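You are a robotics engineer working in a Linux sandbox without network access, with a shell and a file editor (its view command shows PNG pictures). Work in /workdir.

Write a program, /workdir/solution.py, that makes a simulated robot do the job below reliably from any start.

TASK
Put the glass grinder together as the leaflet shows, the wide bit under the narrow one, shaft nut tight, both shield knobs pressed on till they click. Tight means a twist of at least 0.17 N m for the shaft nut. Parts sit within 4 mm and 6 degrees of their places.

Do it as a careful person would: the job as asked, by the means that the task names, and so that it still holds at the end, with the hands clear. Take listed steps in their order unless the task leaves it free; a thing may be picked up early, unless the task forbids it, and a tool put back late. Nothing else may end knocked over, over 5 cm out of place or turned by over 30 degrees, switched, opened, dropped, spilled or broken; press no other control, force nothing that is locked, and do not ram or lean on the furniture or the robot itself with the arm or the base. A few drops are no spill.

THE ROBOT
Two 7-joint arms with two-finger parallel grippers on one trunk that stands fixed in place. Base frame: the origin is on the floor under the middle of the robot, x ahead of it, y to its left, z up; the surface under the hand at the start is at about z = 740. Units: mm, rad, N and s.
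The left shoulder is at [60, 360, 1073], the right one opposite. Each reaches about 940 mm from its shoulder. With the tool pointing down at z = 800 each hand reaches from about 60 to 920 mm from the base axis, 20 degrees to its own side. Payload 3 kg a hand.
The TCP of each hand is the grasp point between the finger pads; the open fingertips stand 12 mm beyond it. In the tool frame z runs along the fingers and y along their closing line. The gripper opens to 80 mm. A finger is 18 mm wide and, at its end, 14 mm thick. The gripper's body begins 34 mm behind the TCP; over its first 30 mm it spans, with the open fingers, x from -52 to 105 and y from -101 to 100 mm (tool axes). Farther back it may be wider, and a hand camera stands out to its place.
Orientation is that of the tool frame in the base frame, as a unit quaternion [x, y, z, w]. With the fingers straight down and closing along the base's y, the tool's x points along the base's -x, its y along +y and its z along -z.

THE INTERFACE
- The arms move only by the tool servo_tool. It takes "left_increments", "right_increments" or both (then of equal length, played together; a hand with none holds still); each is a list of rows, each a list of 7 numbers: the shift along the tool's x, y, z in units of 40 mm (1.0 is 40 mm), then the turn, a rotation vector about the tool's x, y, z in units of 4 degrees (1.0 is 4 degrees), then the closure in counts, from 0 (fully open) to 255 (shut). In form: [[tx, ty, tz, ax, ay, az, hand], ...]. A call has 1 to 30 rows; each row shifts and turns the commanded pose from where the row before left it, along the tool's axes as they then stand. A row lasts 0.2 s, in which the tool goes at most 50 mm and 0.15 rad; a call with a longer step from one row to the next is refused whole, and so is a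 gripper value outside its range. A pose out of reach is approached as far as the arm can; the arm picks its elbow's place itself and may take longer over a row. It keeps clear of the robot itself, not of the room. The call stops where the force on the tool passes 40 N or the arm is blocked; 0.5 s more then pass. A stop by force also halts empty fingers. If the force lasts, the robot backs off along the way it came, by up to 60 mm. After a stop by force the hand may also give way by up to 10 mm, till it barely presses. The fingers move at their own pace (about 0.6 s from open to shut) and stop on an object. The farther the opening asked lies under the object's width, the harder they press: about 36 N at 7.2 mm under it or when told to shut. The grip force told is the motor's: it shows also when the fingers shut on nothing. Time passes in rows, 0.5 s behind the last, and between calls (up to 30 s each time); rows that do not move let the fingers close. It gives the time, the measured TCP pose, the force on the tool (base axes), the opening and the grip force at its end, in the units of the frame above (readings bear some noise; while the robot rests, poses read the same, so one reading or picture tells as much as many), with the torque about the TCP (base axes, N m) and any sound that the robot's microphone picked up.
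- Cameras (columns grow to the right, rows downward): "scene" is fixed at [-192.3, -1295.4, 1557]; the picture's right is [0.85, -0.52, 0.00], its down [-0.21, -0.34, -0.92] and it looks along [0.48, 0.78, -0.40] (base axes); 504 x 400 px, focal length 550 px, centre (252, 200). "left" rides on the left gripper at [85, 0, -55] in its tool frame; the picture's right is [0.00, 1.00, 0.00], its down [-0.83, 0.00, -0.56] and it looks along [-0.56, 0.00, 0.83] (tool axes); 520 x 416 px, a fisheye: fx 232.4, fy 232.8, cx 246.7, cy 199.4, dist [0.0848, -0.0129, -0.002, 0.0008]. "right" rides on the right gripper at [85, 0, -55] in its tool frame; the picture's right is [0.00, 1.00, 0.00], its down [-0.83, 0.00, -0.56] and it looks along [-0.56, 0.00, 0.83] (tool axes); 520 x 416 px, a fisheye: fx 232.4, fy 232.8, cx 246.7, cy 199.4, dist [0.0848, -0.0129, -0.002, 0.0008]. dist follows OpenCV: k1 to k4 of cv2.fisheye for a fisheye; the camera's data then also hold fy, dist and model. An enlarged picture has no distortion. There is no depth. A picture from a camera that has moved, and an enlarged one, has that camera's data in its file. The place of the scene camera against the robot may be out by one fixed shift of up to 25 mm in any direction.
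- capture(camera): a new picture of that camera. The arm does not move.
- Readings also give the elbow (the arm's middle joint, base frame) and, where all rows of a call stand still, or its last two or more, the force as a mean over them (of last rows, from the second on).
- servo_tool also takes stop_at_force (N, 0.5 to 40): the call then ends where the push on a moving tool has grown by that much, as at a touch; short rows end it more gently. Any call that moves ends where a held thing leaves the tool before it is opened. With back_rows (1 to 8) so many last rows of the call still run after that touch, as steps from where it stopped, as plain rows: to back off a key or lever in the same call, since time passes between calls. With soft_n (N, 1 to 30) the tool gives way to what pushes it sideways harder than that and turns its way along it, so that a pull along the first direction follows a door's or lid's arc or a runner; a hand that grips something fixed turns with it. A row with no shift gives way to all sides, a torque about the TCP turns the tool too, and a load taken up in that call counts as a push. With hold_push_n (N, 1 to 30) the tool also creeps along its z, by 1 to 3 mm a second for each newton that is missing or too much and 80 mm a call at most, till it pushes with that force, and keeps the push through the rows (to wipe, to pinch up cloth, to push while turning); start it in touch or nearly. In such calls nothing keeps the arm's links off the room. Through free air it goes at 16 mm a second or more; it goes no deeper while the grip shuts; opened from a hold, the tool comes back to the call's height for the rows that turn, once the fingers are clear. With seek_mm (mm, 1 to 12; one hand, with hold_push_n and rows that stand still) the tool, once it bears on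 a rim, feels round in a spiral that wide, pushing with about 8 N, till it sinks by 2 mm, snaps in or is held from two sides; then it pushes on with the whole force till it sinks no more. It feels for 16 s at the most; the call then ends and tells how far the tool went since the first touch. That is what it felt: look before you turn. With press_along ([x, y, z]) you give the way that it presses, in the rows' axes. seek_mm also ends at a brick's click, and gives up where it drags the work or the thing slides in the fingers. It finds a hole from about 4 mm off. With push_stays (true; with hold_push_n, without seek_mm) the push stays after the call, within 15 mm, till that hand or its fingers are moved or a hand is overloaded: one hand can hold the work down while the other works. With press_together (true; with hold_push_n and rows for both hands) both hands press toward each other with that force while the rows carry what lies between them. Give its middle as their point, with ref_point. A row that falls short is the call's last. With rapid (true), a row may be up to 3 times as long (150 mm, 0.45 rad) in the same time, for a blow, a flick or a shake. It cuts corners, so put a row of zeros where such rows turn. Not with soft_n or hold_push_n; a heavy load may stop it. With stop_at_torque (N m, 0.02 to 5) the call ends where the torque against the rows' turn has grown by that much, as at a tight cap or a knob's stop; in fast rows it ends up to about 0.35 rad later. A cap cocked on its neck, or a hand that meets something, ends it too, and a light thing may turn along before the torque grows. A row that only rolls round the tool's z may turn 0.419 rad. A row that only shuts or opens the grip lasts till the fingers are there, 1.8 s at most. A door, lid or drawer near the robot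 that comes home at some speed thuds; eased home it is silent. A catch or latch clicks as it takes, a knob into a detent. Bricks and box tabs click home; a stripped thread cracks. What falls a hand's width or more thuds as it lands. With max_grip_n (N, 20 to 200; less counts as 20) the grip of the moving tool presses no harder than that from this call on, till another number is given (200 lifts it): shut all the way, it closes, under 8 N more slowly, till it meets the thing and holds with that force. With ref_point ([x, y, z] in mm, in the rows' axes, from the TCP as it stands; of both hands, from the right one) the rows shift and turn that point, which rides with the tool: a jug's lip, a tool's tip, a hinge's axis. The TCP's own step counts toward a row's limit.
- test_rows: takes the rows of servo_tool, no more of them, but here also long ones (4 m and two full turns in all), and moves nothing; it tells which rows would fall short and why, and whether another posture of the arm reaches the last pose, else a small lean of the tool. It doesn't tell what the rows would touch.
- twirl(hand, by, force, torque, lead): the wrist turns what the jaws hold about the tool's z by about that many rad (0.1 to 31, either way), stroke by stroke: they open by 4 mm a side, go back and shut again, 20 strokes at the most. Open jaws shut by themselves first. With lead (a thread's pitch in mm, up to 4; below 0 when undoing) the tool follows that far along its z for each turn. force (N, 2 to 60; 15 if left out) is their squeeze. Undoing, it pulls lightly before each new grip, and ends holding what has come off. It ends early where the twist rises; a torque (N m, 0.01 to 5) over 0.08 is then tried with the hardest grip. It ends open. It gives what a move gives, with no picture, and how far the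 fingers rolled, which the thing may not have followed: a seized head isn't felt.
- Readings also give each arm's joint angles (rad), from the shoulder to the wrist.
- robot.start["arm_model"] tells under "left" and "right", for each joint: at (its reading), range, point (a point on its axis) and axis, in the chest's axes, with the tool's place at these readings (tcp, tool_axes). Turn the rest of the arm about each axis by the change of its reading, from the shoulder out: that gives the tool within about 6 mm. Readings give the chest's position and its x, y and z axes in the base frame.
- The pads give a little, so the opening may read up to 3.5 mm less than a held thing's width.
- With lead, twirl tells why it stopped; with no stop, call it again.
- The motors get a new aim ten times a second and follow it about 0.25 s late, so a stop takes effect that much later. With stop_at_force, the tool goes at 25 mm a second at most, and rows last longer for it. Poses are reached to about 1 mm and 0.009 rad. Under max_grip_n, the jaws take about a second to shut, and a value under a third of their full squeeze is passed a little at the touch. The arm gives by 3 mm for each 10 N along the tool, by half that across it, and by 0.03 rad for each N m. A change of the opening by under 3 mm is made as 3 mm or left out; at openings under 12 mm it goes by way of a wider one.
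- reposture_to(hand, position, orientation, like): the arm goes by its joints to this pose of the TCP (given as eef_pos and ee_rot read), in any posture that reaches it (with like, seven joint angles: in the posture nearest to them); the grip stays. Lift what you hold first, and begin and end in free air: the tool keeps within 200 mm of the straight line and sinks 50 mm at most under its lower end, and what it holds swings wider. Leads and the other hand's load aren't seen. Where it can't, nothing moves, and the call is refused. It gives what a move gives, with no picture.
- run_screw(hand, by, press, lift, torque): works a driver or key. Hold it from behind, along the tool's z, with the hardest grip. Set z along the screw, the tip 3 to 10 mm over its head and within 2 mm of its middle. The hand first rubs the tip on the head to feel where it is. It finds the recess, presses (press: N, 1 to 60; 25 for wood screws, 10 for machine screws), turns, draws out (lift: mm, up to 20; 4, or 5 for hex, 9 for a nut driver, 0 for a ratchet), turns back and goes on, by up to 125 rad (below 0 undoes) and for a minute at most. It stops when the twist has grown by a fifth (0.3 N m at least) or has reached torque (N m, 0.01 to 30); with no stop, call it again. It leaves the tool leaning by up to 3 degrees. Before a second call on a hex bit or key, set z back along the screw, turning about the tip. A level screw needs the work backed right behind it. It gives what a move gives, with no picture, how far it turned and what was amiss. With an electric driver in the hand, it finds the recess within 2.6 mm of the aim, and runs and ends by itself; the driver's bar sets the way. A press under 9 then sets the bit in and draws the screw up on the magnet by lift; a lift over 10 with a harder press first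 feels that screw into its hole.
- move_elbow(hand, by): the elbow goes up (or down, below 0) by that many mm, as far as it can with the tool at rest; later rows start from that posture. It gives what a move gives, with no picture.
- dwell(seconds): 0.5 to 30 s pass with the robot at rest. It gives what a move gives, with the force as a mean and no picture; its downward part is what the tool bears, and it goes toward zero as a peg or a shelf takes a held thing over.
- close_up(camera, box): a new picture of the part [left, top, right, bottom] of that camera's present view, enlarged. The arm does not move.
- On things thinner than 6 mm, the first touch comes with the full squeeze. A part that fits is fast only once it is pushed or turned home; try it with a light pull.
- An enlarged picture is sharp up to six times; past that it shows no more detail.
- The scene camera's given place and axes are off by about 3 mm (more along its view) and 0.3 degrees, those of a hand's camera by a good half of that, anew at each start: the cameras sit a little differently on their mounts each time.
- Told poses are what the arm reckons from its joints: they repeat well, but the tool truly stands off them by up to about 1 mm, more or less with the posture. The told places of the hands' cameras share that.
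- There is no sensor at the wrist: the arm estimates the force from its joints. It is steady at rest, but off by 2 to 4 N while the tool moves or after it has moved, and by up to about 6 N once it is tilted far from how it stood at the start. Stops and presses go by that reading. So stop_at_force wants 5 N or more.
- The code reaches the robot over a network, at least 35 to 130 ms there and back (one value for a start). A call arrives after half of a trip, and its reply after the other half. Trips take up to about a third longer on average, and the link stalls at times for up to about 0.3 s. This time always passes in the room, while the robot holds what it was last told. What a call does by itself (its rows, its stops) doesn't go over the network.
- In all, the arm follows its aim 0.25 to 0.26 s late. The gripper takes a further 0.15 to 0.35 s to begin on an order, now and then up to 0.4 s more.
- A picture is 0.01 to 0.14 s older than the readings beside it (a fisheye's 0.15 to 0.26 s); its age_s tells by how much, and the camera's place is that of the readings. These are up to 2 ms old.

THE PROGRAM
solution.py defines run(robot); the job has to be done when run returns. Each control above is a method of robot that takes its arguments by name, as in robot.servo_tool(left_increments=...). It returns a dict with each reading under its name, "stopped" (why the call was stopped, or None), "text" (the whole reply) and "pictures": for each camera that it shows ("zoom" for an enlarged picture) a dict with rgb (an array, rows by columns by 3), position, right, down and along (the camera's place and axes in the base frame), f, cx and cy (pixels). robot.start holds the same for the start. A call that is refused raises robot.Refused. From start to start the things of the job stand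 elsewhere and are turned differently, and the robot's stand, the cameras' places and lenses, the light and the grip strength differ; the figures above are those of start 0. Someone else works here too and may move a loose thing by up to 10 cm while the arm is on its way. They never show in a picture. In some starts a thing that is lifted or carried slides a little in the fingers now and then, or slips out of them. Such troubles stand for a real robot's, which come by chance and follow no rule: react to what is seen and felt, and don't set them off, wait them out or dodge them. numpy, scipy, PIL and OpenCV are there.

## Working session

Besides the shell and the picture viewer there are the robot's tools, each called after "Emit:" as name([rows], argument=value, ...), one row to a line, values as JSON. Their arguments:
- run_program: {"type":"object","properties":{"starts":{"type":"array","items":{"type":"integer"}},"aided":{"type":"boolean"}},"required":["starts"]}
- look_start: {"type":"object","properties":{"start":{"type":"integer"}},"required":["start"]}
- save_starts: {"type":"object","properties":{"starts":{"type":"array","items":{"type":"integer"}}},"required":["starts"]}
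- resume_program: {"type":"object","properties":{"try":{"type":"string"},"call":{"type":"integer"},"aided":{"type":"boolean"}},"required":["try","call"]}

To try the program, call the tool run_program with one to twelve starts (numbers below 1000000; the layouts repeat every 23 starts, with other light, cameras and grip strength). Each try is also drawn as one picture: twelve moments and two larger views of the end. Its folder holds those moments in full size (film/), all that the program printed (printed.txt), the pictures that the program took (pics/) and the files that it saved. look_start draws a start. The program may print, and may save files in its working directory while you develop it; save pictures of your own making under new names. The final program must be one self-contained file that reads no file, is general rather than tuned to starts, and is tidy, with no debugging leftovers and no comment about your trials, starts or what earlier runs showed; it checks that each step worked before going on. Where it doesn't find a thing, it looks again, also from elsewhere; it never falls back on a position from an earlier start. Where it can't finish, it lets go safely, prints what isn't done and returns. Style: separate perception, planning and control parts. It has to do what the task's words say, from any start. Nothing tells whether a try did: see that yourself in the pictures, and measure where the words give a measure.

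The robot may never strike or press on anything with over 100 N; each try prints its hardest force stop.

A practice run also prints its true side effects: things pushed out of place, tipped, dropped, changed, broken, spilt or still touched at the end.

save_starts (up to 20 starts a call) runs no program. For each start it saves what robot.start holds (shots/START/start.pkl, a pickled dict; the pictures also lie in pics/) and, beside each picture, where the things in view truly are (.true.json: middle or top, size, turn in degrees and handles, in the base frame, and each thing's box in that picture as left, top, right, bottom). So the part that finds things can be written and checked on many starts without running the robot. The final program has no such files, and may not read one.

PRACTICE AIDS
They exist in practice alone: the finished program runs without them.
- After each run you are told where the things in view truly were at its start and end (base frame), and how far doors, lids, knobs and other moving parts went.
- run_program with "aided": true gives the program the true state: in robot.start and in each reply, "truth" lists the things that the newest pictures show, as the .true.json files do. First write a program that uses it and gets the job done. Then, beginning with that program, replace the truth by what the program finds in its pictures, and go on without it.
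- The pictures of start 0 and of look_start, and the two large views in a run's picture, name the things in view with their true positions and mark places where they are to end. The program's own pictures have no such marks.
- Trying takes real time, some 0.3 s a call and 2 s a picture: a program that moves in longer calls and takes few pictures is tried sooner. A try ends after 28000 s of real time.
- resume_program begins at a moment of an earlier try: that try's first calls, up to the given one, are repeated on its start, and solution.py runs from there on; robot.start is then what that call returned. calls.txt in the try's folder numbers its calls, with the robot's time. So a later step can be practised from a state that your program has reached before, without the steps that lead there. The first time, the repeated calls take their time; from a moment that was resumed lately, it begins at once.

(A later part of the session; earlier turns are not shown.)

```bash
cd /workdir; cat src/handle.py src/scout.py
```

```text
from scout import *

# ======================================================================
# CONTROL: picking up, setting down and handing over
# ======================================================================

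TOUCH = 7.0
DRAGGING = 10.0
SLIDING = 28.0
STAND_OFF = 50.0
GIVE = 0.3


class Handler(Scout):
    """Takes parts up and passes them on, and checks each move by sight and by feel.

    shunned holds the grasps that have been tried lately; others are preferred to them.
    """

    def __init__(self, robot):
        super().__init__(robot)
        self.shunned = []

    def fetch(self, thing, stance):
        """Picks a thing up and lifts it clear."""
        self.take_hold(thing, stance)
        self.lift(stance.arm)

    def take_hold(self, thing, stance):
        arm, grasp, kind = stance.arm, stance.grasp, thing.kind
        own, out = inverse(thing.pose) @ stance.tool, way_out(stance.tool)
        self.shunned.append(stance.tool)
        self.go(arm, withdrawn(arm, stance.tool, out * STAND_OFF))
        arm.set_opening(stance.opening)
        self.confirm(thing, arm.views(carry(thing.pose, kind.shape.corners)))
        tool = thing.pose @ own
        arm.slide(moved(tool, out * 25))
        if arm.feel(tool, TOUCH, 4.0):
            raise Mishap(f"the fingers met something on their way to the {kind.name}")
        arm.aim(tool)
        hold = inverse(grasp.pose)
        if grasp.is_by_tips:
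            arm.feel(moved(tool, -Z * 5.5), TOUCH, 1.0)
            hold = inverse(arm.pose) @ thing.pose
        arm.grip(thing, grasp, hold)

    def confirm(self, thing, views):
        """Fits a standing thing's pose anew; it counts as lost if it is not there any more."""
        pose, score = find_near(thing.kind, thing.pose, views, self.scene.bodies(thing), patch(3, 1.2, X, Y))
        if score < DOUBTFUL or thing.kind.gap(pose, thing.pose)[0] > 4:
            self.forget(thing, may_stand=True)
            raise Mishap(f"the {thing.kind.name} is not where it was")
        thing.pose = pose

    def lift(self, arm):
        """Draws the load out of whatever it stands in."""
        space, (shape, pose) = Space(self.obstacles()), arm.load.body
        rise = next((rise for rise in (22, 35, 50, 65) if space.room(shape, moved(pose, Z * rise), 2.0) > 0), 80)
        if arm.feel(withdrawn(arm, arm.pose, Z * rise), 15.0, 5.0):
            raise Mishap(f"the {arm.load.kind.name} is caught")
        arm.slide(withdrawn(arm, arm.pose, Z * 25))
        self.check_hold(arm)

    def check_hold(self, arm, views=None):
        """Measures how the load sits in the fingers, and whether it is there at all; tells whether it has slid."""
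        arm.check_grip()
        thing, kind = arm.load, arm.load.kind
        views = views or arm.views(carry(thing.pose, kind.shape.corners))
        blockers = [*self.scene.bodies(thing), (hand_shape(round(arm.opening)), arm.pose)]
        thing.pose = find_held(kind, arm.hold, arm.pose, min(1.0, (arm.opening + GIVE) / arm.grasp.width), views, blockers)
        distance, angle = kind.gap(arm.pose @ arm.hold, thing.pose)
        arm.hold = inverse(arm.pose) @ thing.pose
        return distance > 3 or angle > 4

    def side_views(self, arm, points):
        """Pictures of some points by the faces of a hand's load, taken by the other hand if it can get there."""
        other, thing, views = self.other(arm), arm.load, []
        holder = arm_bodies(arm, arm.pose, arm.joints, arm.opening)
        _, tool = find_viewpoint([other], thing.centre, thing.kind.shape.radius, Space([*self.obstacles(), *holder, thing.body]),
                                 holder, edge_on(arm.pose, thing.centre))
        if tool is not None:
            with contextlib.suppress(Mishap):
                self.travel(other, tool)
                views = other.views(points)
            self.park(other)
        return views

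    def lower(self, arm, pose):
        """Lets the load down to a pose; tells how far above it the load met something."""
        tool = arm.bearing(pose)
        if arm.pose[2, 3] > tool[2, 3] + 14 and arm.feel(moved(tool, Z * 10), TOUCH, 4.0):
            return arm.pose[2, 3] - tool[2, 3]
        arm.feel(moved(tool, -Z * 1.5), TOUCH, 1.5)
        return arm.pose[2, 3] - tool[2, 3]

    def let_go(self, arm):
        """Opens the fingers and draws them clear."""
        arm.release()
        out = way_out(arm.pose)
        arm.slide(withdrawn(arm, arm.pose, out * STAND_OFF), 10.0)

    def set_down(self, arm, stance):
        """Puts the load on the table, and looks how it has come to rest; returns it."""
        thing, pose = arm.load, stance.part
        self.go(arm, arm.bearing(moved(pose, Z * 35)))
        self.check_hold(arm)
        arm.aim(arm.bearing(moved(pose, Z * 8)))
        self.lower(arm, pose)
        self.let_go(arm)
        return self.find_again(thing)

    def slide(self, group, way):
        """Takes a group of things by one of them, slides it along the table, and measures it anew."""
        handle, stance = plan_slide(self.arms, group, way, self.obstacles(*group), self.shunned) or (None, None)
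        if stance is None:
            raise Mishap(f"no hand can slide the {group[0].kind.name}")
        arm, poses = stance.arm, [thing.pose for thing in group]
        self.take_hold(handle, stance)
        arm.load, start = None, arm.pose
        arm.feel(moved(start, way), SLIDING, 5.0)
        for thing, pose in zip(group, poses):
            thing.pose = moved(pose, (arm.pose - start)[:3, 3] * (1, 1, 0))
        self.let_go(arm)
        (self.measure_loads if group[0].kind in LOADS else self.measure_housing)(group)

    def drag(self, thing, start, end):
        """Draws a flat thing along the table under the fingertips, and looks where it has got to."""
        arm = start.arm
        self.go(arm, withdrawn(arm, start.tool, Z * STAND_OFF))
        arm.set_opening(start.grasp.opening)
        self.confirm(thing, arm.views(carry(thing.pose, thing.kind.shape.corners)))
        arm.slide(moved(start.tool, Z * 10))
        arm.feel(moved(start.tool, -Z * (HOVER + 5)), TOUCH, 2.0)
        touch, way = arm.pose, end.tool[:3, 3] - start.tool[:3, 3]
        arm.press(DRAGGING, [touch] * 4 + straight(touch, moved(touch, way), 6.0))
        thing.pose = moved(thing.pose, (arm.pose[:3, 3] - touch[:3, 3]) * (1, 1, 0))
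        arm.servo(straight(arm.pose, moved(arm.pose, Z * STAND_OFF), 8.0))
        self.find_again(thing)

    def hand_over(self, give, take):
        """Passes the load of one hand to the other."""
        giver, taker, thing, own = give.arm, take.arm, give.arm.load, take.grasp.pose
        corners = thing.kind.shape.corners
        self.go(giver, give.tool)
        self.check_hold(giver)
        self.travel(taker, thing.pose @ own @ shift(0, 0, -65))
        try:
            taker.set_opening(take.grasp.opening + 6)
            blockers = [*self.scene.bodies(thing), (hand_shape(round(giver.opening)), giver.pose)]
            sliding = 0.02 if thing.kind.is_slim else 1.0
            trust = belief((1.5 * sliding, 1.5, 1.5 * sliding), (0.7, 0.7 * sliding, 0.7), taker.pose[:3, :3])
            pose, _ = refit(thing.kind, thing.pose, taker.views(carry(thing.pose, corners)), blockers, trust)
            taker.slide(pose @ own @ shift(0, 0, -30))
            if taker.feel(pose @ own, TOUCH, 4.0):
                raise Mishap(f"the hands met over the {thing.kind.name}")
            taker.aim(pose @ own)
            taker.grip(thing, take.grasp, inverse(own))
            giver.release()
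        finally:
            empty = giver if taker.load else taker
            empty.slide(empty.pose @ shift(0, 0, -65), 10.0)
        self.check_hold(taker)
from control import *

# ======================================================================
# CONTROL: getting about, and looking for things
# ======================================================================

OVERVIEW_HEIGHT = 1085.0
OVERVIEW_BOX = [115, 5, 379, 269]
# Places and yaws from which the hands see the whole table between them, in the order of a tour.
OVERVIEWS = {"right": [(465, -330, 0), (465, -100, 0), (625, 20, 0), (625, -210, 0), (765, -330, 0), (750, -100, 0),
                       (750, -100, 180), (765, -330, 180), (600, -400, 90)],
             "left": [(465, 380, 0), (465, 130, 0), (625, 250, 0), (640, 520, 50), (720, 520, 10), (765, 380, 0),
                      (750, 130, 0), (750, 130, -180), (765, 380, -180)]}
LOOSE_KINDS = [TRAY, GRID, GRID, SHIELD, FENCE, SEAL, FILLER, SPONGE, WIDE_BIT, NARROW_BIT, NUT, KNOB, KNOB]


class Scout:
    """Moves the hands among the things, and keeps track of where these are."""

    def __init__(self, robot):
        self.link = Link(robot)
        self.arms = [Arm(self.link, "left", 1, self.forget), Arm(self.link, "right", -1, self.forget)]
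        self.scene, self.lost, self.ghosts = Scene(), {}, {}

    def other(self, arm):
        return self.arms[arm is self.arms[0]]

    def obstacles(self, *left_out):
        held = [arm.load for arm in self.arms]
        return self.scene.fixtures + self.scene.bodies(*left_out, *held) + list(self.ghosts.values())

    def travel(self, arm, target, *left_out):
        other = self.other(arm)
        bodies = self.obstacles(*left_out) + arm_bodies(other, other.pose, other.joints, other.opening)
        space = Space(bodies + ([other.load.body] if other.load else []))
        if arm.kinematics.solve([target])[1][0] < 0:
            raise Mishap(f"the {arm.name} arm does not reach there")
        path = find_path(arm, target, space)
        if path is None:
            arm.swing(find_swing(arm, space))
            path = find_path(arm, target, space)
        if path is None:
            raise Mishap(f"the {arm.name} arm finds no way")
        over, down = path
        arm.follow(over)
        if sum(map(len, over)) > 3:
            arm.unwind()
        arm.follow([down])

    def park(self, arm):
        if gap(arm.pose, parking_pose(arm))[0] > 20:
            self.travel(arm, parking_pose(arm))

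    def go(self, arm, target, *left_out):
        """Takes a hand to a pose, with the other one out of the way."""
        self.park(self.other(arm))
        self.travel(arm, target, *left_out)

    def overview(self, near=None, within=np.inf, swing=0):
        """Wide pictures of the table, or of its part around a point."""
        views = []
        for arm in self.arms[::-1]:
            for x, y, yaw in OVERVIEWS[arm.name]:
                if near is None or length(near[:2] - (x, y) - 40 * turn(Z, yaw)[:2, 0]) < within:
                    with contextlib.suppress(Mishap):
                        self.go(arm, tool_pose((x, y, OVERVIEW_HEIGHT), yaw - swing * arm.side))
                        views.append(arm.picture(OVERVIEW_BOX))
        return views

    def look_at(self, centre, radius, count, *left_out, earlier=()):
        """Close pictures of a ball from so many other sides than the earlier eyes, taken by empty hands."""
        views, eyes, stands = [], list(earlier), 0
        arms = [arm for arm in self.arms if not arm.load]
        while stands < count and len(eyes) < len(earlier) + count + 2:
            arm, tool = find_viewpoint(arms, centre, radius, Space(self.obstacles()), self.scene.bodies(*left_out), eyes)
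            if arm is None:
                break
            eyes.append(carry(tool, arm.camera.mount[:3, 3]))
            with contextlib.suppress(Mishap):
                self.go(arm, tool)
                views += arm.views(centre + ring(8) * radius)
                stands += 1
        if not views:
            raise Mishap("no hand can get a look there")
        return views

    def examine(self, kind, centre, within):
        """Looks closely for a thing within some distance of a point; returns it, and how well the pictures agree."""
        radius = 1.15 * kind.shape.radius + within
        views = self.look_at(centre, radius, 2)
        pose, score = find_resting(self.scene, kind, centre, within, views)
        if UNLIKELY < score and (score < SURE or within > 30):
            centre, eyes = carry(pose, kind.shape.centre), [view.eye for view in views]
            views += self.look_at(centre, 1.15 * kind.shape.radius + 10, 1 + (within > 30), earlier=eyes)
            pose, score = find_resting(self.scene, kind, centre, 10, views[-3:])
        return Thing(kind, pose), score

    def find(self, kind, views, floors):
        """A thing that wide pictures hint at and close ones bear out, or None."""
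        rise = min(np.ptp(kind.shape.bounds, axis=0)) * (0.2 if kind.bears else 0.5)
        best, best_score = None, LIKELY
        for pose, _ in itertools.islice(find_candidates(self.scene, kind, views, rise, floors, self.lost.get(kind)), 4):
            with contextlib.suppress(Mishap):
                thing, score = self.examine(kind, carry(pose, kind.shape.centre), 10)
                if score > best_score:
                    best, best_score = thing, score
            if best_score > SURE:
                break
        return best

    def find_fixture(self, kind, views, rise):
        """The pose of one of the large things that the others stand around or in."""
        pose, score = next(find_candidates(self.scene, kind, views, rise), (None, 0.0))
        if score < 0.2:
            raise Mishap(f"the {kind.name} is not to be seen")
        return pose

    def find_holder(self, holder, colour, rise, views):
        """Adds a holder to the scene, and what stands in it; returns them all."""
        pose = levelled(self.find_fixture(loaded(holder, colour), views, rise), TABLE)
        return [self.scene.add(holder, pose)] + [self.scene.add(kind, pose @ shift(*at)) for kind, at in LOADS[holder]]

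    def measure_housing(self, members):
        """Fits the housing to close pictures, along with the parts that ride on it; it may have been pushed aside."""
        housing, *riders = members
        for _ in range(3):
            views, blockers = self.look_at(housing.centre, 150, 3, *members), self.scene.bodies(housing)
            pose, _ = max((find_level(HOUSING, housing.pose @ way, 12, 9, views, blockers)
                           for way in ([SAME] if riders else [SAME, ROUND_ABOUT])), key=lambda found: found[1])
            if refit_group(self.scene, members, views, pose, LEVEL) > DOUBTFUL:
                return
            pose, _ = find_level(HOUSING, housing.pose, 110, 45, views, self.scene.bodies(*members))
            refit_group(self.scene, members, views, pose, LEVEL)
        raise Mishap("the housing is not to be made out")

    def measure_loads(self, members):
        """Fits a holder to close pictures, and then each of the things that stand in it."""
        holder, *loads = members
        views = self.look_at(holder.centre + 30 * Z, 0.8 * holder.kind.shape.radius + 25, 3, *members)
        pose, _ = find_level(loaded(holder.kind, "wood"), holder.pose, 8, 4.5, views, self.scene.bodies(*members))
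        refit_group(self.scene, members, views, pose, LEVEL)
        for thing in loads:
            offsets = patch(8, 1.2, thing.pose[:3, 0]) if thing.kind.wobble > 1 else patch(1.2, 1.2, X, Y)
            thing.pose, _ = find_near(thing.kind, thing.pose, views, self.scene.bodies(thing), offsets)

    def forget(self, thing, may_stand=False):
        """Takes a thing that no hand holds off the scene; if it may yet stand where it was, the hands keep clear of there."""
        if thing in self.scene.things and all(arm.load is not thing for arm in self.arms):
            self.scene.things.remove(thing)
            self.lost[thing.kind] = thing.centre
            if may_stand:
                self.ghosts[thing.kind] = thing.body

    def recall(self, thing):
        """Puts a thing that was missing back on the scene."""
        self.scene.things.append(thing)
        self.lost.pop(thing.kind, None)
        self.ghosts.pop(thing.kind, None)
        return thing

    def sightings(self, kind):
        """Looks for a missing thing where it was last, around there, all over the table, and then from other sides."""
        near = self.lost.get(kind)
        if near is not None:
            near[2] = min(near[2], self.scene.floors(near[None])[0] + kind.shape.radius)
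            for within in (22, 110):
                with contextlib.suppress(Mishap):
                    thing, score = self.examine(kind, near, within)
                    yield thing if score > SURE - 0.1 else None
        for within, swing in ((230, 0), (np.inf, 0), (np.inf, 70))[near is None:]:
            views = self.overview(near, within, swing)
            yield views and self.find(kind, views, [thing for thing in self.scene.things if thing.kind.bears])

    def look_for(self, kind):
        thing = next(filter(None, self.sightings(kind)), None)
        if thing is None:
            raise Mishap(f"the {kind.name} is nowhere to be seen")
        for other in [other for other in self.scene.things if other.kind.can_be_set_down]:
            if clearance(*thing.body, *other.body, 1.0) < -2.5:
                self.forget(other)
        return self.recall(thing)

    def find_again(self, thing):
        """Measures anew a thing that has been let go."""
        self.forget(thing, may_stand=True)
        return self.look_for(thing.kind)

    def survey(self):
        """Finds the cameras' true places on the hands, the table's bounds and the whole kit."""
        for arm in self.arms:
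            arm.calibrate()
        scene = self.scene = Scene()
        views = self.overview()
        for arm in self.arms:
            arm.camera.balance([view for view in views if view.camera is arm.camera])
        find_walls(scene, views)
        pose, score = find_leaflet(scene, views)
        if score > 0.2:
            scene.fixtures.append(leaflet_stand(scene.add(LEAFLET, pose)))
        housing = scene.add(HOUSING, self.find_fixture(HOUSING, views, DECK))
        board, rack = (self.find_holder(*holder, views) for holder in ((BOARD, "wood", 14), (RACK, "yellow", 50)))
        self.measure_housing([housing])
        self.measure_loads(board)
        self.measure_loads(rack)
        for kind in LOOSE_KINDS:
            scene.things += filter(None, [self.find(kind, views, board[:1] if kind.shape.radius < 60 else ())])
        return True
```

```bash
cd /workdir; cat src/control.py src/survey.py
```

```text
from plan import *

# ======================================================================
# CONTROL: one arm
# ======================================================================

WIDEST = 80.1
MOST_ROWS = 30
SQUASH = 8.0


class Mishap(Exception):
    """Something did not go as planned; the step is to be tried anew."""


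class Link:
    """The robot's interface, its newest readings, and how many clicks it has heard."""

    def __init__(self, robot):
        self.robot, self.readings = robot, dict(robot.start)
        self.is_settled, self.clicks = True, 0

    def call(self, name, **arguments):
        try:
            reply = getattr(self.robot, name)(**arguments)
        except self.robot.Refused as refusal:
            raise Mishap(f"{name} was refused: {refusal}")
        self.readings.update(reply)
        self.is_settled = name in ("dwell", "close_up")
        self.clicks += bool(re.search("heard:.*(click|snap)", reply["text"]))
        return reply

    def settle(self):
        if not self.is_settled:
            self.call("dwell", seconds=0.5)


def eased(start, leg):
    """The same way from a start pose, begun and ended gently."""
    poses, rows = [start, *leg], np.arange(len(leg) + 2)
    speeds = np.minimum(np.minimum(rows + 1, len(rows) - rows), 3)
    marks = np.cumsum(speeds) / speeds.sum() * len(leg) - 1e-9
    return [between(poses[int(mark)], poses[int(mark) + 1], mark % 1) for mark in marks]


class Arm:
    """An arm with its hand and its camera.

    load is the thing it holds, hold that thing's pose in the tool's frame; on_loss is told when the load is gone.
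    """

    def __init__(self, link, name, side, on_loss):
        self.link, self.name, self.side, self.on_loss = link, name, side, on_loss
        self.kinematics = Kinematics(link.readings, name)
        self.camera = Camera(link.readings["pictures"][name])
        self.closure = 0.0
        self.load = self.hold = self.grasp = None

    def reading(self, name):
        return np.array(self.link.readings[f"{self.name}_{name}"], float)

    @property
    def pose(self):
        return frame(Rotation.from_quat(self.reading("ee_rot")).as_matrix(), self.reading("eef_pos"))

    @property
    def joints(self):
        return self.reading("joint angles")

    @property
    def opening(self):
        return float(self.reading("grip_width"))

    def bearing(self, pose):
        """The hand's pose that gives its load a pose."""
        return pose @ inverse(self.hold)

    def act(self, name, **arguments):
        reply = self.link.call(name, **arguments)
        if self.load:
            self.load.pose = self.pose @ self.hold
            if "left the tool" in str(reply["stopped"]):
                self.link.settle()
                self.check_grip()
                raise Mishap(f"the {self.load.kind.name} has slipped")
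        return reply

    def servo(self, poses, **options):
        """One row to each pose."""
        rows, last = [], self.pose
        for pose in poses:
            step, last = inverse(last) @ pose, pose
            rows.append([*map(float, step[:3, 3] / 40), *map(float, np.degrees(rotvec(step[:3, :3])) / 4), self.closure])
        return self.act("servo_tool", **{f"{self.name}_increments": rows}, **options)

    def reposture(self, pose, joints):
        """Goes by the joints to a pose, in a posture like the given one."""
        self.act("reposture_to", hand=self.name, position=pose[:3, 3].tolist(), like=joints.tolist(),
                 orientation=Rotation.from_matrix(pose[:3, :3]).as_quat().tolist())

    def unwind(self):
        """Brings an elbow that has strayed back over the shoulder; the hand stays where it is."""
        (upright,), (spare,) = self.kinematics.solve([self.pose])
        strayed, pose = self.joints, self.pose
        count = math.floor(abs(strayed[2]) / 0.3) if spare > 0.1 and abs(upright[6] - strayed[6]) < 1.9 else 0
        for joints in np.linspace(strayed, upright, count + 1)[1:]:
            with contextlib.suppress(Mishap):
                self.reposture(pose, joints)

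    def swing(self, postures):
        """Goes through some postures."""
        for joints in postures:
            self.reposture(self.kinematics.forward(joints[None])[0][0], joints)

    def follow(self, legs):
        """Goes along legs of poses through free air."""
        calls, last = [[]], self.pose
        for leg in legs:
            if not leg or len(leg) == 1 and max(gap(last, leg[0])) < 0.05:
                continue
            for part in np.array_split(leg, math.ceil(len(leg) / (MOST_ROWS - 2))):
                poses, last = eased(last, part), part[-1]
                calls += [[]] if len(calls[-1]) + len(poses) > MOST_ROWS else []
                calls[-1] += poses
        for poses in filter(None, calls):
            stopped = self.servo(poses)["stopped"]
            if not stopped and 6 < gap(self.pose, poses[-1])[0] < 30:
                stopped = self.servo(straight(self.pose, poses[-1], 10.0))["stopped"]
            distance, angle = gap(self.pose, poses[-1])
            if stopped or distance > 12 or angle > 5:
                raise Mishap(f"the {self.name} arm did not get through: {stopped or 'out of reach'}")

    def slide(self, target, step=20.0):
        self.follow([straight(self.pose, target, step)])

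    def aim(self, target):
        """Goes to a pose close by, and works off what the joints' friction leaves."""
        self.slide(target, 8.0)
        for _ in range(3):
            self.link.settle()
            distance, angle = gap(self.pose, target)
            if distance < 0.45 and angle < 0.35:
                break
            self.servo([between(self.pose, target, 0.6)])

    def feel(self, target, force, step):
        """Goes straight to a target in rows of step mm unless something resists; tells whether it did."""
        poses = straight(self.pose, target, step, 2.0)
        for first in range(0, len(poses), MOST_ROWS):
            if self.servo(poses[first:first + MOST_ROWS], stop_at_force=force)["stopped"]:
                return True
        return False

    def press(self, force, poses, **options):
        """Pushes straight down with a force while it goes through some poses."""
        self.servo(poses, hold_push_n=force, press_along=(-self.pose[2, :3]).tolist(), **options)

    def set_opening(self, opening):
        self.closure = float(np.clip(255 * (1 - opening / WIDEST), 0, 255))
        if self.servo([self.pose])["stopped"]:
            self.servo([self.pose])

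    def grip(self, thing, grasp, hold):
        """Shuts the fingers on a thing, which then has the given pose in the tool's frame."""
        self.set_opening(max(grasp.width - thing.kind.squeeze, 0))
        self.load, self.grasp, self.hold = thing, grasp, hold
        self.check_grip()

    def check_grip(self):
        """Makes sure by feel that the load is in the fingers; a slack grip on a soft one is tightened first."""
        thing = self.load
        if thing.kind.is_soft and self.reading("finger_force") < 1.0 and self.opening > self.grasp.width - SQUASH + 3.5:
            self.set_opening(self.opening - 3.2)
        if self.reading("finger_force") < 1.0 or not -SQUASH < self.opening - self.grasp.width < 2.0 or self.opening < 0.4:
            self.release()
            self.on_loss(thing)
            raise Mishap(f"the {thing.kind.name} is not in the fingers")

    def release(self):
        self.load = None
        self.set_opening(self.grasp.opening)

    def picture(self, box):
        self.link.settle()
        picture = self.link.call("close_up", camera=self.name, box=box)["pictures"]["zoom"]
        return View(picture, self.reading("eef_pos"), self.opening, self.camera)

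    def calibrate(self):
        """Finds the camera's true place on the tool from pictures of the pads."""
        shifts = []
        for opening in (70, 50, 30):
            self.set_opening(opening)
            shifts.append(camera_shift(self.views(carry(self.pose, pads_shapes(opening)[0].corners))[0]))
        self.camera.mount = moved(self.camera.mount, np.median(shifts, axis=0))
        self.set_opening(60)

    def views(self, points):
        """Enlarged pictures that show some points."""
        self.link.settle()
        return [self.picture(box) for box in self.camera.boxes(self.pose, points)]
from vision import *

# ======================================================================
# PERCEPTION: what stands where on the table
# ======================================================================

SURE, LIKELY, DOUBTFUL, UNLIKELY = 0.6, 0.42, 0.3, 0.25
MAP_CORNER, MAP_CELL, MAP_SIZE = np.array([200.0, -700.0]), 2.0, (520, 880)


def map_cells(x, y):
    """Where in the height map some places are."""
    row, column = (np.floor((values - low) / MAP_CELL).astype(np.int32) for values, low in zip((x, y), MAP_CORNER))
    return row * MAP_SIZE[1] + column


@functools.lru_cache(60)
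def relief(shape, *numbers):
    """The window of the height map that a body covers, and its heights there; the numbers are its pose."""
    pose = np.reshape(numbers, (4, 4))
    middle, half = shape.extent(pose)[:, :2]
    window = tuple(map(slice, *(np.clip((middle + side * half - MAP_CORNER) // MAP_CELL + (side > 0), 0, MAP_SIZE).astype(int)
                                for side in SIDES)))
    cells = (np.moveaxis(np.mgrid[window], 0, -1) + 0.5) * MAP_CELL + MAP_CORNER
    return window, np.array([shape.tops(pose, np.pad(row, ((0, 0), (0, 1)))) for row in cells], np.float32).reshape(cells.shape[:2])


def height_map(bodies):
    heights = np.zeros(MAP_SIZE, np.float32)
    for shape, pose in bodies:
        window, tops = relief(shape, *pose.ravel())
        heights[window] = np.maximum(heights[window], tops)
    return heights


class Scene:
    """The things found so far, the fixed obstacles, and the part of the table top that things may stand on."""

    def __init__(self):
        self.things, self.fixtures = [], []
        self.low, self.high = np.array([240.0, -560.0]), np.array([1200.0, 1000.0])

    def add(self, kind, pose):
        self.things.append(Thing(kind, pose))
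        return self.things[-1]

    def of_kind(self, kind):
        return [thing for thing in self.things if thing.kind is kind]

    def bodies(self, *left_out):
        return [thing.body for thing in self.things if thing not in left_out]

    def floors(self, points, *left_out):
        """The height of the top on which something would lie at each point."""
        heights = np.full(len(points), TABLE)
        for thing in self.things:
            if thing.kind.bears and thing not in left_out:
                low, high = thing.kind.shape.boxes[0]
                x, y = (points[:, :2] - thing.pose[:2, 3]).dot(thing.pose[:2, :2]).T
                over = (x > low[0]) & (x < high[0]) & (y > low[1]) & (y < high[1])
                heights[over] = np.maximum(heights[over], carry(thing.pose, (0, 0, high[2]))[2])
        return heights

    def cells(self, step):
        ticks = [np.arange(low, high, step) for low, high in zip(self.low, self.high)]
        return np.stack([*np.meshgrid(*ticks, indexing="ij"), np.full([len(t) for t in ticks], TABLE)], -1)

    def pieces(self, floors):
        """The corners of the convex pieces of all things, but for the bases of some that serve as floors."""
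        return [carry(thing.pose, thing.kind.shape.pieces[thing in floors:]) for thing in self.things]


def best_of(findings):
    """Of some poses, each with its agreement, the one that agrees best."""
    return max(findings, key=lambda found: found[1])


def votes(points, colour, views, pieces):
    """For each of a sheet of points: the share of the pictures with a free sight of it that show the colour there."""
    coloured, seen = np.zeros((2, *points.shape[:2]), np.float32)
    points = points.astype(np.float32)
    for view in views:
        free = view.uncovered(pieces)
        x, y, depth = cv2.split(cv2.transform(points, inverse(view.pose)[:3]))
        zoom = np.float32(view.focal) / np.maximum(depth, 1)
        columns, rows = x * zoom + np.float32(view.middle[0]), y * zoom + np.float32(view.middle[1])
        coloured += cv2.remap(view.mask(colour) * free, columns, rows, cv2.INTER_LINEAR)
        seen += cv2.remap(free, columns, rows, cv2.INTER_LINEAR)
    return coloured / (seen + 0.5)


def find_walls(scene, views):
    """Bounds the table by where its colour ends, and stands walls at its far and left edges."""
    cells = scene.cells(8.0)
    top = votes(cells, "table", views, []) > 0.4
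    for axis in (0, 1):
        ticks = np.moveaxis(cells[..., axis], axis, 0)[:, 0][top.sum(1 - axis) >= 12]
        scene.high[axis] = ticks.max()
    stand_walls(scene)


def stand_walls(scene):
    far, left = scene.high
    for xs, ys, zs in (((far, far + 200), (-1500, left + 200), (0, 2500)), ((-500, far), (left, left + 200), (0, 2500)),
                       ((240, far), (-1500, left), (TABLE - 200, TABLE))):
        scene.fixtures.append((Shape(400).box(xs, ys, zs, weight=0), SAME))


def find_leaflet(scene, views):
    """The pose of the leaflet, which stands facing the robot, and how well the pictures agree."""
    found = [(None, 0.0)]
    for spot in likely_spots(scene, LEAFLET, views, 130, ())[:3]:
        near = [view for view in views if view.shows(view.project(spot + ring(12) * 170)).any()]
        poses = [LEAFLET.resting(turn(Z, yaw) @ LEAFLET.lies[0], *spot[:2], TABLE + 4.5) for yaw in range(-12, 13, 2)]
        found.append(search(LEAFLET, poses, patch(130, 6, X, Y), near, [], 6, belief((15, 15, 2), (0.1, 0.5, 5)), 4))
    return best_of(found)


def leaflet_stand(leaflet):
    """A body that fills the room under the leaflet."""
    stand = Shape(20)
    for height in range(50, 251, 50):
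        stand.box((0.58 * height + 6, 200), (-170, 170), (0, height), weight=0)
    return stand, flat_pose(*leaflet.pose[:2, 3], TABLE, heading(leaflet.pose[:3, 1]) - 90)


def likely_spots(scene, kind, views, rise, floors):
    """Where the colour of a thing gathers in about its size, rise above the table or a floor; the likeliest first."""
    size = min(kind.shape.radius / 3, np.sort(np.ptp(kind.shape.bounds, axis=0))[1] / 2)
    step = min(10.0, max(3.5, size / 3))
    cells = scene.cells(step)
    others = [thing for thing in scene.things if thing not in floors]
    cells[..., 2] = scene.floors(cells.reshape(-1, 3), *others).reshape(cells.shape[:2]) + rise
    shares = votes(cells, kind.colour, views, scene.pieces(floors))
    blobs = cv2.GaussianBlur(shares, (0, 0), size / step) - 0.7 * cv2.GaussianBlur(shares, (0, 0), 3 * size / step)
    reach = 2 * round(2 * size / step) + 1
    peaks = (blobs == cv2.dilate(blobs, np.ones((reach, reach)))) & (blobs > max(0.015, 0.15 * blobs.max()))
    return cells[peaks][np.argsort(-blobs[peaks])]


def best_views(views, spot, radius, blockers, count):
    """The pictures that show most of a ball, and largest."""
    probes = spot + ring(8) * radius * 0.7
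    views = sorted((view for view in views if view.shows(view.project(spot))), key=lambda view: -view.scale(spot))[:8]
    merits = [view.unhidden(probes, view.in_the_way(blockers, spot, radius)).mean() ** 2 * view.scale(spot) for view in views]
    return [views[k] for k in np.argsort(merits)[::-1][:count] if merits[k] > 0.2 * max(merits)]


@functools.lru_cache(None)
def lying_turns(kind, step):
    """The ways in which a thing can rest on a level top, each at yaws so close that its rim moves by about two steps."""
    count = 4 * math.ceil(2 * math.pi * kind.shape.radius / (2 * step) / 4)
    yaws = [turn(Z, 360 * k / count) for k in range(count)]
    return [(lie, yaws[:next((k for k in range(1, count) if kind.gap(yaws[k] @ lie, lie)[1] < 1.0), count)]) for lie in kind.lies]


def find_lying(scene, kind, spot, within, views, tilt=0.4):
    """The pose in which a thing best rests flat near a spot, and how well the pictures agree with it."""
    step = round(max(1.2 + kind.shape.radius / 35, within / 8), 1)
    floors = [TABLE]
    if kind.shape.radius < 80:
        floors = np.unique(scene.floors(spot + patch(within, within / 2, X, Y)).round())
    poses = [kind.resting(yaw @ lie, *spot[:2], floor) for lie, yaws in lying_turns(kind, step) for yaw in yaws for floor in floors]
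    tilt = max(tilt, kind.wobble)
    return search(kind, poses, patch(within, step, X, Y), views, scene.bodies(), step, belief((15, 15, 1.2), (tilt, tilt, 20)), 3)


def soles(shape, lie, step):
    """A few points of a lying body's underside, from its middle; they are drawn in, so that it may graze its neighbours."""
    points = carry(lie, shape.skin - shape.centre)
    points[:, :2] -= np.clip(points[:, :2], -step, step)
    points = points[np.argsort(points[:, 2])]
    return points[np.unique(np.round(points[:, :2] / (2 * step)), axis=0, return_index=True)[1]]


def resting_poses(scene, kind, spot, within, step):
    """The turns in which a thing can rest on what stands near a spot, flat or aslant; each with the offsets at which it does."""
    heights, offsets = np.maximum(height_map(scene.fixtures + scene.bodies()), TABLE), patch(within, step, X, Y)
    cells = map_cells(*(spot + offsets).T[:2])[:, None, None] - map_cells(*spot[:2])
    for lie, yaws in lying_turns(kind, step):
        points = soles(kind.shape, lie, step)
        swings = np.minimum(np.degrees(2 * step / (abs(points[:, :2]).max(0) + step)), 22.0)
        angles = np.array([pair for pair in itertools.product(*(swing * np.arange(-8, 9) for swing in swings)) if length(pair) < 46])
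        tilts = np.array([turn(Y, pitch) @ turn(X, roll) for pitch, roll in angles])
        for yaw in yaws:
            x, y, z = np.moveaxis((yaw @ tilts)[:, :3, :3] @ points.T, 1, 0).astype(np.float32)
            rises = (heights.take(cells + map_cells(x + spot[0], y + spot[1]), mode="clip") - z).max(2)
            lowest = (rises + 0.05 * abs(angles).sum(1)).argmin(1)
            for k in np.unique(lowest):
                yield (shift(*spot) @ yaw @ tilts[k] @ lie @ shift(*-kind.shape.centre),
                       offsets[lowest == k] + np.outer(rises[lowest == k, k] - spot[2], Z))


def find_fallen(scene, kind, spot, within, views):
    """Like find_lying, for a thing that may lie on others or lean on them."""
    step = round(1.6 + kind.shape.radius / 35 + within / 150, 1)
    spot = np.array([*spot[:2], scene.floors(spot[None])[0] + 10])
    found = list(resting_poses(scene, kind, spot, within, step))
    highest = max(150, min(own[:, 2].min() for _, own in found))
    poses, offsets = zip(*((pose, own[own[:, 2] <= highest]) for pose, own in found if own[:, 2].min() <= highest))
    return search(kind, poses, list(offsets), views, scene.bodies(), step, FREE, 8)


def find_tumbled(scene, kind, guess, views):
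    """Like find_fallen, close to a first guess, whatever the thing may lean on."""
    step = round(2 + kind.shape.radius / 25, 1)
    swing = min(20.0, math.degrees(2 * step / kind.shape.radius))
    longest = np.argmax(np.ptp(kind.shape.bounds, axis=0))
    lies = sorted((yaw @ lie for lie, yaws in lying_turns(kind, 1.3 * step) for yaw in yaws),
                  key=lambda lie: -abs(lie[:3, longest] @ guess[:3, longest]))
    tilts = [SAME] + [turn(axis, swing * k) for k in (1, 2) for axis in ring(5 * k)]
    centre = carry(guess, kind.shape.centre)
    poses = [shift(*centre) @ tilt @ lie @ shift(*-kind.shape.centre) for lie in lies[:16] for tilt in tilts]
    return search(kind, poses, patch(4 * step, step, X, Y, Z), views, scene.bodies(), step, FREE, 6)


def sunk(scene, kind, pose):
    """How deep a thing would be in the table or in another thing; less in light ones, which may have been pushed aside."""
    depths = [TABLE - carry(pose, kind.shape.corners)[:, 2].min()]
    for other in scene.things:
        depth = -clearance(kind.shape, pose, *other.body, 1.0)
        if length(carry(pose, kind.shape.centre) - other.centre) < 10 and kind.colour == other.kind.colour:
            depth = math.inf
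        elif other.kind.can_be_set_down or other.kind is BOARD and kind is POST and pose[2, 2] > 0.99:
            depth = min(depth, 2.5)
        depths.append(depth - 2.5 * (other.kind in LOADS))
    return max(depths)


def plausible(scene, kind, pose, views):
    """A pose with its agreement, which is less if the thing would be sunk into something, or colourless and half hidden."""
    score = agreement(kind, pose, views, scene.bodies(), 0.35 if kind.coloured else 0.8)
    return pose, score * ramp(-sunk(scene, kind, pose), -3.5, 3.0)


def find_alike(scene, kind, guess, views):
    """The best of the poses near a guess in which a thing fills about the same room, and how well the pictures agree."""
    size, step, turns = np.ptp(kind.shape.bounds, axis=0), 1.2 + kind.shape.radius / 80, []
    for rotation in Rotation.create_group("O").as_matrix():
        pose = guess @ kind.about_centre(frame(rotation, 0))
        if abs(abs(rotation) @ size - size).max() < 13 and all(kind.gap(pose, other)[1] > 1 for other in turns):
            turns.append(pose)
    swing = min(12.0, math.degrees(2 * step / kind.shape.radius))
    tilts = [kind.about_centre(turn(axis, swing)) for axis in (0 * X, X, Y, Z, -X, -Y, -Z)]
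    found = (search(kind, [pose @ tilt for tilt in tilts], patch(5 * step, step, X, Y, Z), views, scene.bodies(), step, FREE, 2)
             for pose in turns)
    return best_of(plausible(scene, kind, pose, views) for pose, _ in found)


def find_resting(scene, kind, spot, within, views):
    """The pose in which a thing rests near a spot, flat if that fits as well; and how well the pictures agree."""
    flat = plausible(scene, kind, find_lying(scene, kind, spot, within, views)[0], views)
    if flat[1] > SURE:
        return flat
    found = [flat, plausible(scene, kind, find_fallen(scene, kind, spot, within + 0.25 * kind.shape.radius, views)[0], views)]
    for guess, _ in found[::-1]:
        if best_of(found)[1] < SURE + 0.1:
            found.append(plausible(scene, kind, find_tumbled(scene, kind, guess, views)[0], views))
    best = best_of([*found, find_alike(scene, kind, best_of(found)[0], views)])
    return best if best[1] > flat[1] + 0.05 else flat


def refit(kind, pose, views, blockers, trust):
    """A pose fitted anew from close by, and how well the pictures agree with it."""
    pose = fit(kind.shape, pose, views, blockers, trust, (2.5, 2.0, 1.5, 1.0, 0.8, 0.7))
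    return pose, agreement(kind, pose, views, blockers)


def leaning(kind, pose):
    """A standing thing at each lean that its slot allows, the least first."""
    return [pose @ turn(X, lean) for lean in sorted(range(-int(kind.wobble), int(kind.wobble) + 1), key=abs)]


def find_near(kind, pose, views, blockers, offsets):
    """The pose of a standing thing, or else a much better one at one of some offsets; and how well the pictures agree."""
    trust = belief((2, 2, 0.7), (kind.wobble, 0.4, 3) if kind.wobble > 1 else (0.4, 0.4, 3),
                   pose[:3, :3] if kind.wobble > 1 else np.eye(3), pose[:3, 3] - carry(pose, kind.shape.centre))
    kept = refit(kind, pose, views, blockers, trust)
    other = search(kind, leaning(kind, pose), offsets, views, blockers, 1.2, trust, 3)
    return other if other[1] > kept[1] + 0.05 else kept


def find_level(kind, guess, reach, swing, views, blockers):
    """The pose of a thing that stands on the table within some mm and degrees of a guess, and how well the pictures agree."""
    step = max(1.5, reach / 22)
    guesses = [levelled(guess, TABLE) @ turn(Z, yaw) for yaw in sorted(np.arange(-swing, swing + 1, step / 1.5 + 0.5), key=abs)]
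    return search(kind, guesses, patch(reach, step, X, Y), views, blockers, step, LEVEL, 3)


def fit_group(scene, members, views, start, trust):
    """The pose of a thing, fitted to pictures along with those of its riders that sit firmly."""
    base, *riders = firm = [thing for thing in members if thing.kind.wobble < 1]
    return fit(base.kind.shape, start, views, scene.bodies(*firm), trust, (3, 2.5, 2, 1.5, 1, 0.8, 0.7),
               [(thing.kind.shape, inverse(base.pose) @ thing.pose) for thing in riders])


def refit_group(scene, members, views, start, trust):
    """Moves a thing and its riders to where pictures show them; tells how well these agree."""
    change = fit_group(scene, members, views, start, trust) @ inverse(members[0].pose)
    for thing in members:
        thing.pose = change @ thing.pose
    return max(agreement(thing.kind, thing.pose, views, scene.bodies(thing), 0.15)
               for thing in members if thing.kind.bears)


def align(scene, members, views):
    """Shifts pictures till they show a thing and its riders where these are thought to be, as the arms err by a little."""
    home = members[0].pose
    for view in views:
        seen = fit_group(scene, members, [view], home, belief((0.5, 0.5, 0.5), (0.005, 0.005, 0.005)))
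        view.tool = moved(view.tool, (home - seen)[:3, 3])
    return views


def find_held(kind, hold, tool, squash, views, blockers):
    """The pose of a part between the pads, where it may have slid or swung; squash is the share left of its width.

    Pictures from the other hand tell nothing finer across the pads, and edge-on ones nothing along them.
    """
    kind = replace(kind, shape=kind.shape.squashed(hold[1, :3], squash)) if kind.is_soft else kind
    axes, pivot = tool[:3, :3], -tool[:3, :3] @ carry(hold, kind.shape.centre)
    is_own = gap(views[0].tool, tool)[0] < 10
    is_edge_on = is_own and kind.is_slim and abs(hold[1, 0]) < 0.5
    if is_edge_on or sum(Tracing(kind.shape, tool @ hold, view, blockers).share for view in views) < 0.25:
        return refit(kind, tool @ hold, views, blockers, belief((0.02, 0.4, 0.02), (1.0, 0.01, 1.0), axes, pivot))[0]
    across, tilt = (0.4, 1.0) if is_own else (0.02, 0.01)
    kept = refit(kind, tool @ hold, views, blockers, belief((1.0, across, 0.6), (tilt, 1.5, tilt), axes, pivot))
    swing = min(8.0, math.degrees(3 / kind.shape.radius))
    guesses = [tool @ turn(Y, swing * k) @ hold for k in sorted(range(-6, 7), key=abs)]
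    slid = search(kind, guesses, patch(10, 1.2, axes[:, 0], axes[:, 2]), views, blockers, 1.2,
                  belief((5, across, 5), (1.5 * tilt, 10, 1.5 * tilt), axes, pivot), 3)
    return (slid if slid[1] > kept[1] + 0.08 else kept)[0]


def find_seated(step, seat, views, blockers):
    """The pose of a part in its seat or on the way into it, and how well the pictures agree."""
    kind, in_slot = step.kind, step.kind.wobble > 1
    trust = belief((2 if in_slot else 1, 0.5, 0.5), (kind.wobble, 0.4, 0.4), seat[:3, :3], -seat[:3, :3] @ kind.shape.centre)
    along, heights = patch(10 * in_slot, 1.2, seat[:3, 0]), np.arange(3, step.entry + 2, 1.0)[:, None, None] * Z
    home = search(kind, leaning(kind, seat), along, views, blockers, 1.2, trust, 3)
    trust = belief((1, 1, 0.7), (max(kind.wobble, 2), 2, 1), seat[:3, :3])
    proud = search(kind, leaning(kind, seat), (heights + along).reshape(-1, 3), views, blockers, 1.2, trust, 3)
    return proud if proud[1] > home[1] + 0.08 else home


def find_candidates(scene, kind, views, rise, floors=(), near=None):
    """Poses in which wide pictures may show a thing, with their agreement; the likeliest first.

    A thing without a colour of its own is looked for tile by tile, outward from a point.
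    """
    doubtful, tiles = [], scene.cells(120.0).reshape(-1, 3) + (40, 40, rise)
    spots = (likely_spots(scene, kind, views, rise, floors)[:8 if kind.shape.radius < 30 else 6] if kind.coloured
             else sorted(tiles, key=lambda tile: length(tile - (tiles.mean(0) if near is None else near)))[:3 * len(views)])
    for spot in spots:
        close = best_views(views, spot, kind.shape.radius, scene.bodies(), 3)
        if close:
            found = (find_lying(scene, kind, spot, 6 + 0.4 * kind.shape.radius, close, 2.0) if kind.coloured
                     else find_alike(scene, kind, find_fallen(scene, kind, spot, 85, close)[0], close))
            depth = sunk(scene, kind, found[0])
            if found[1] > LIKELY and depth < 7:
                yield found
            elif depth < 7 + 0.1 * kind.shape.radius:
                doubtful.append(found)
    yield from sorted(doubtful, key=lambda found: -found[1])
```

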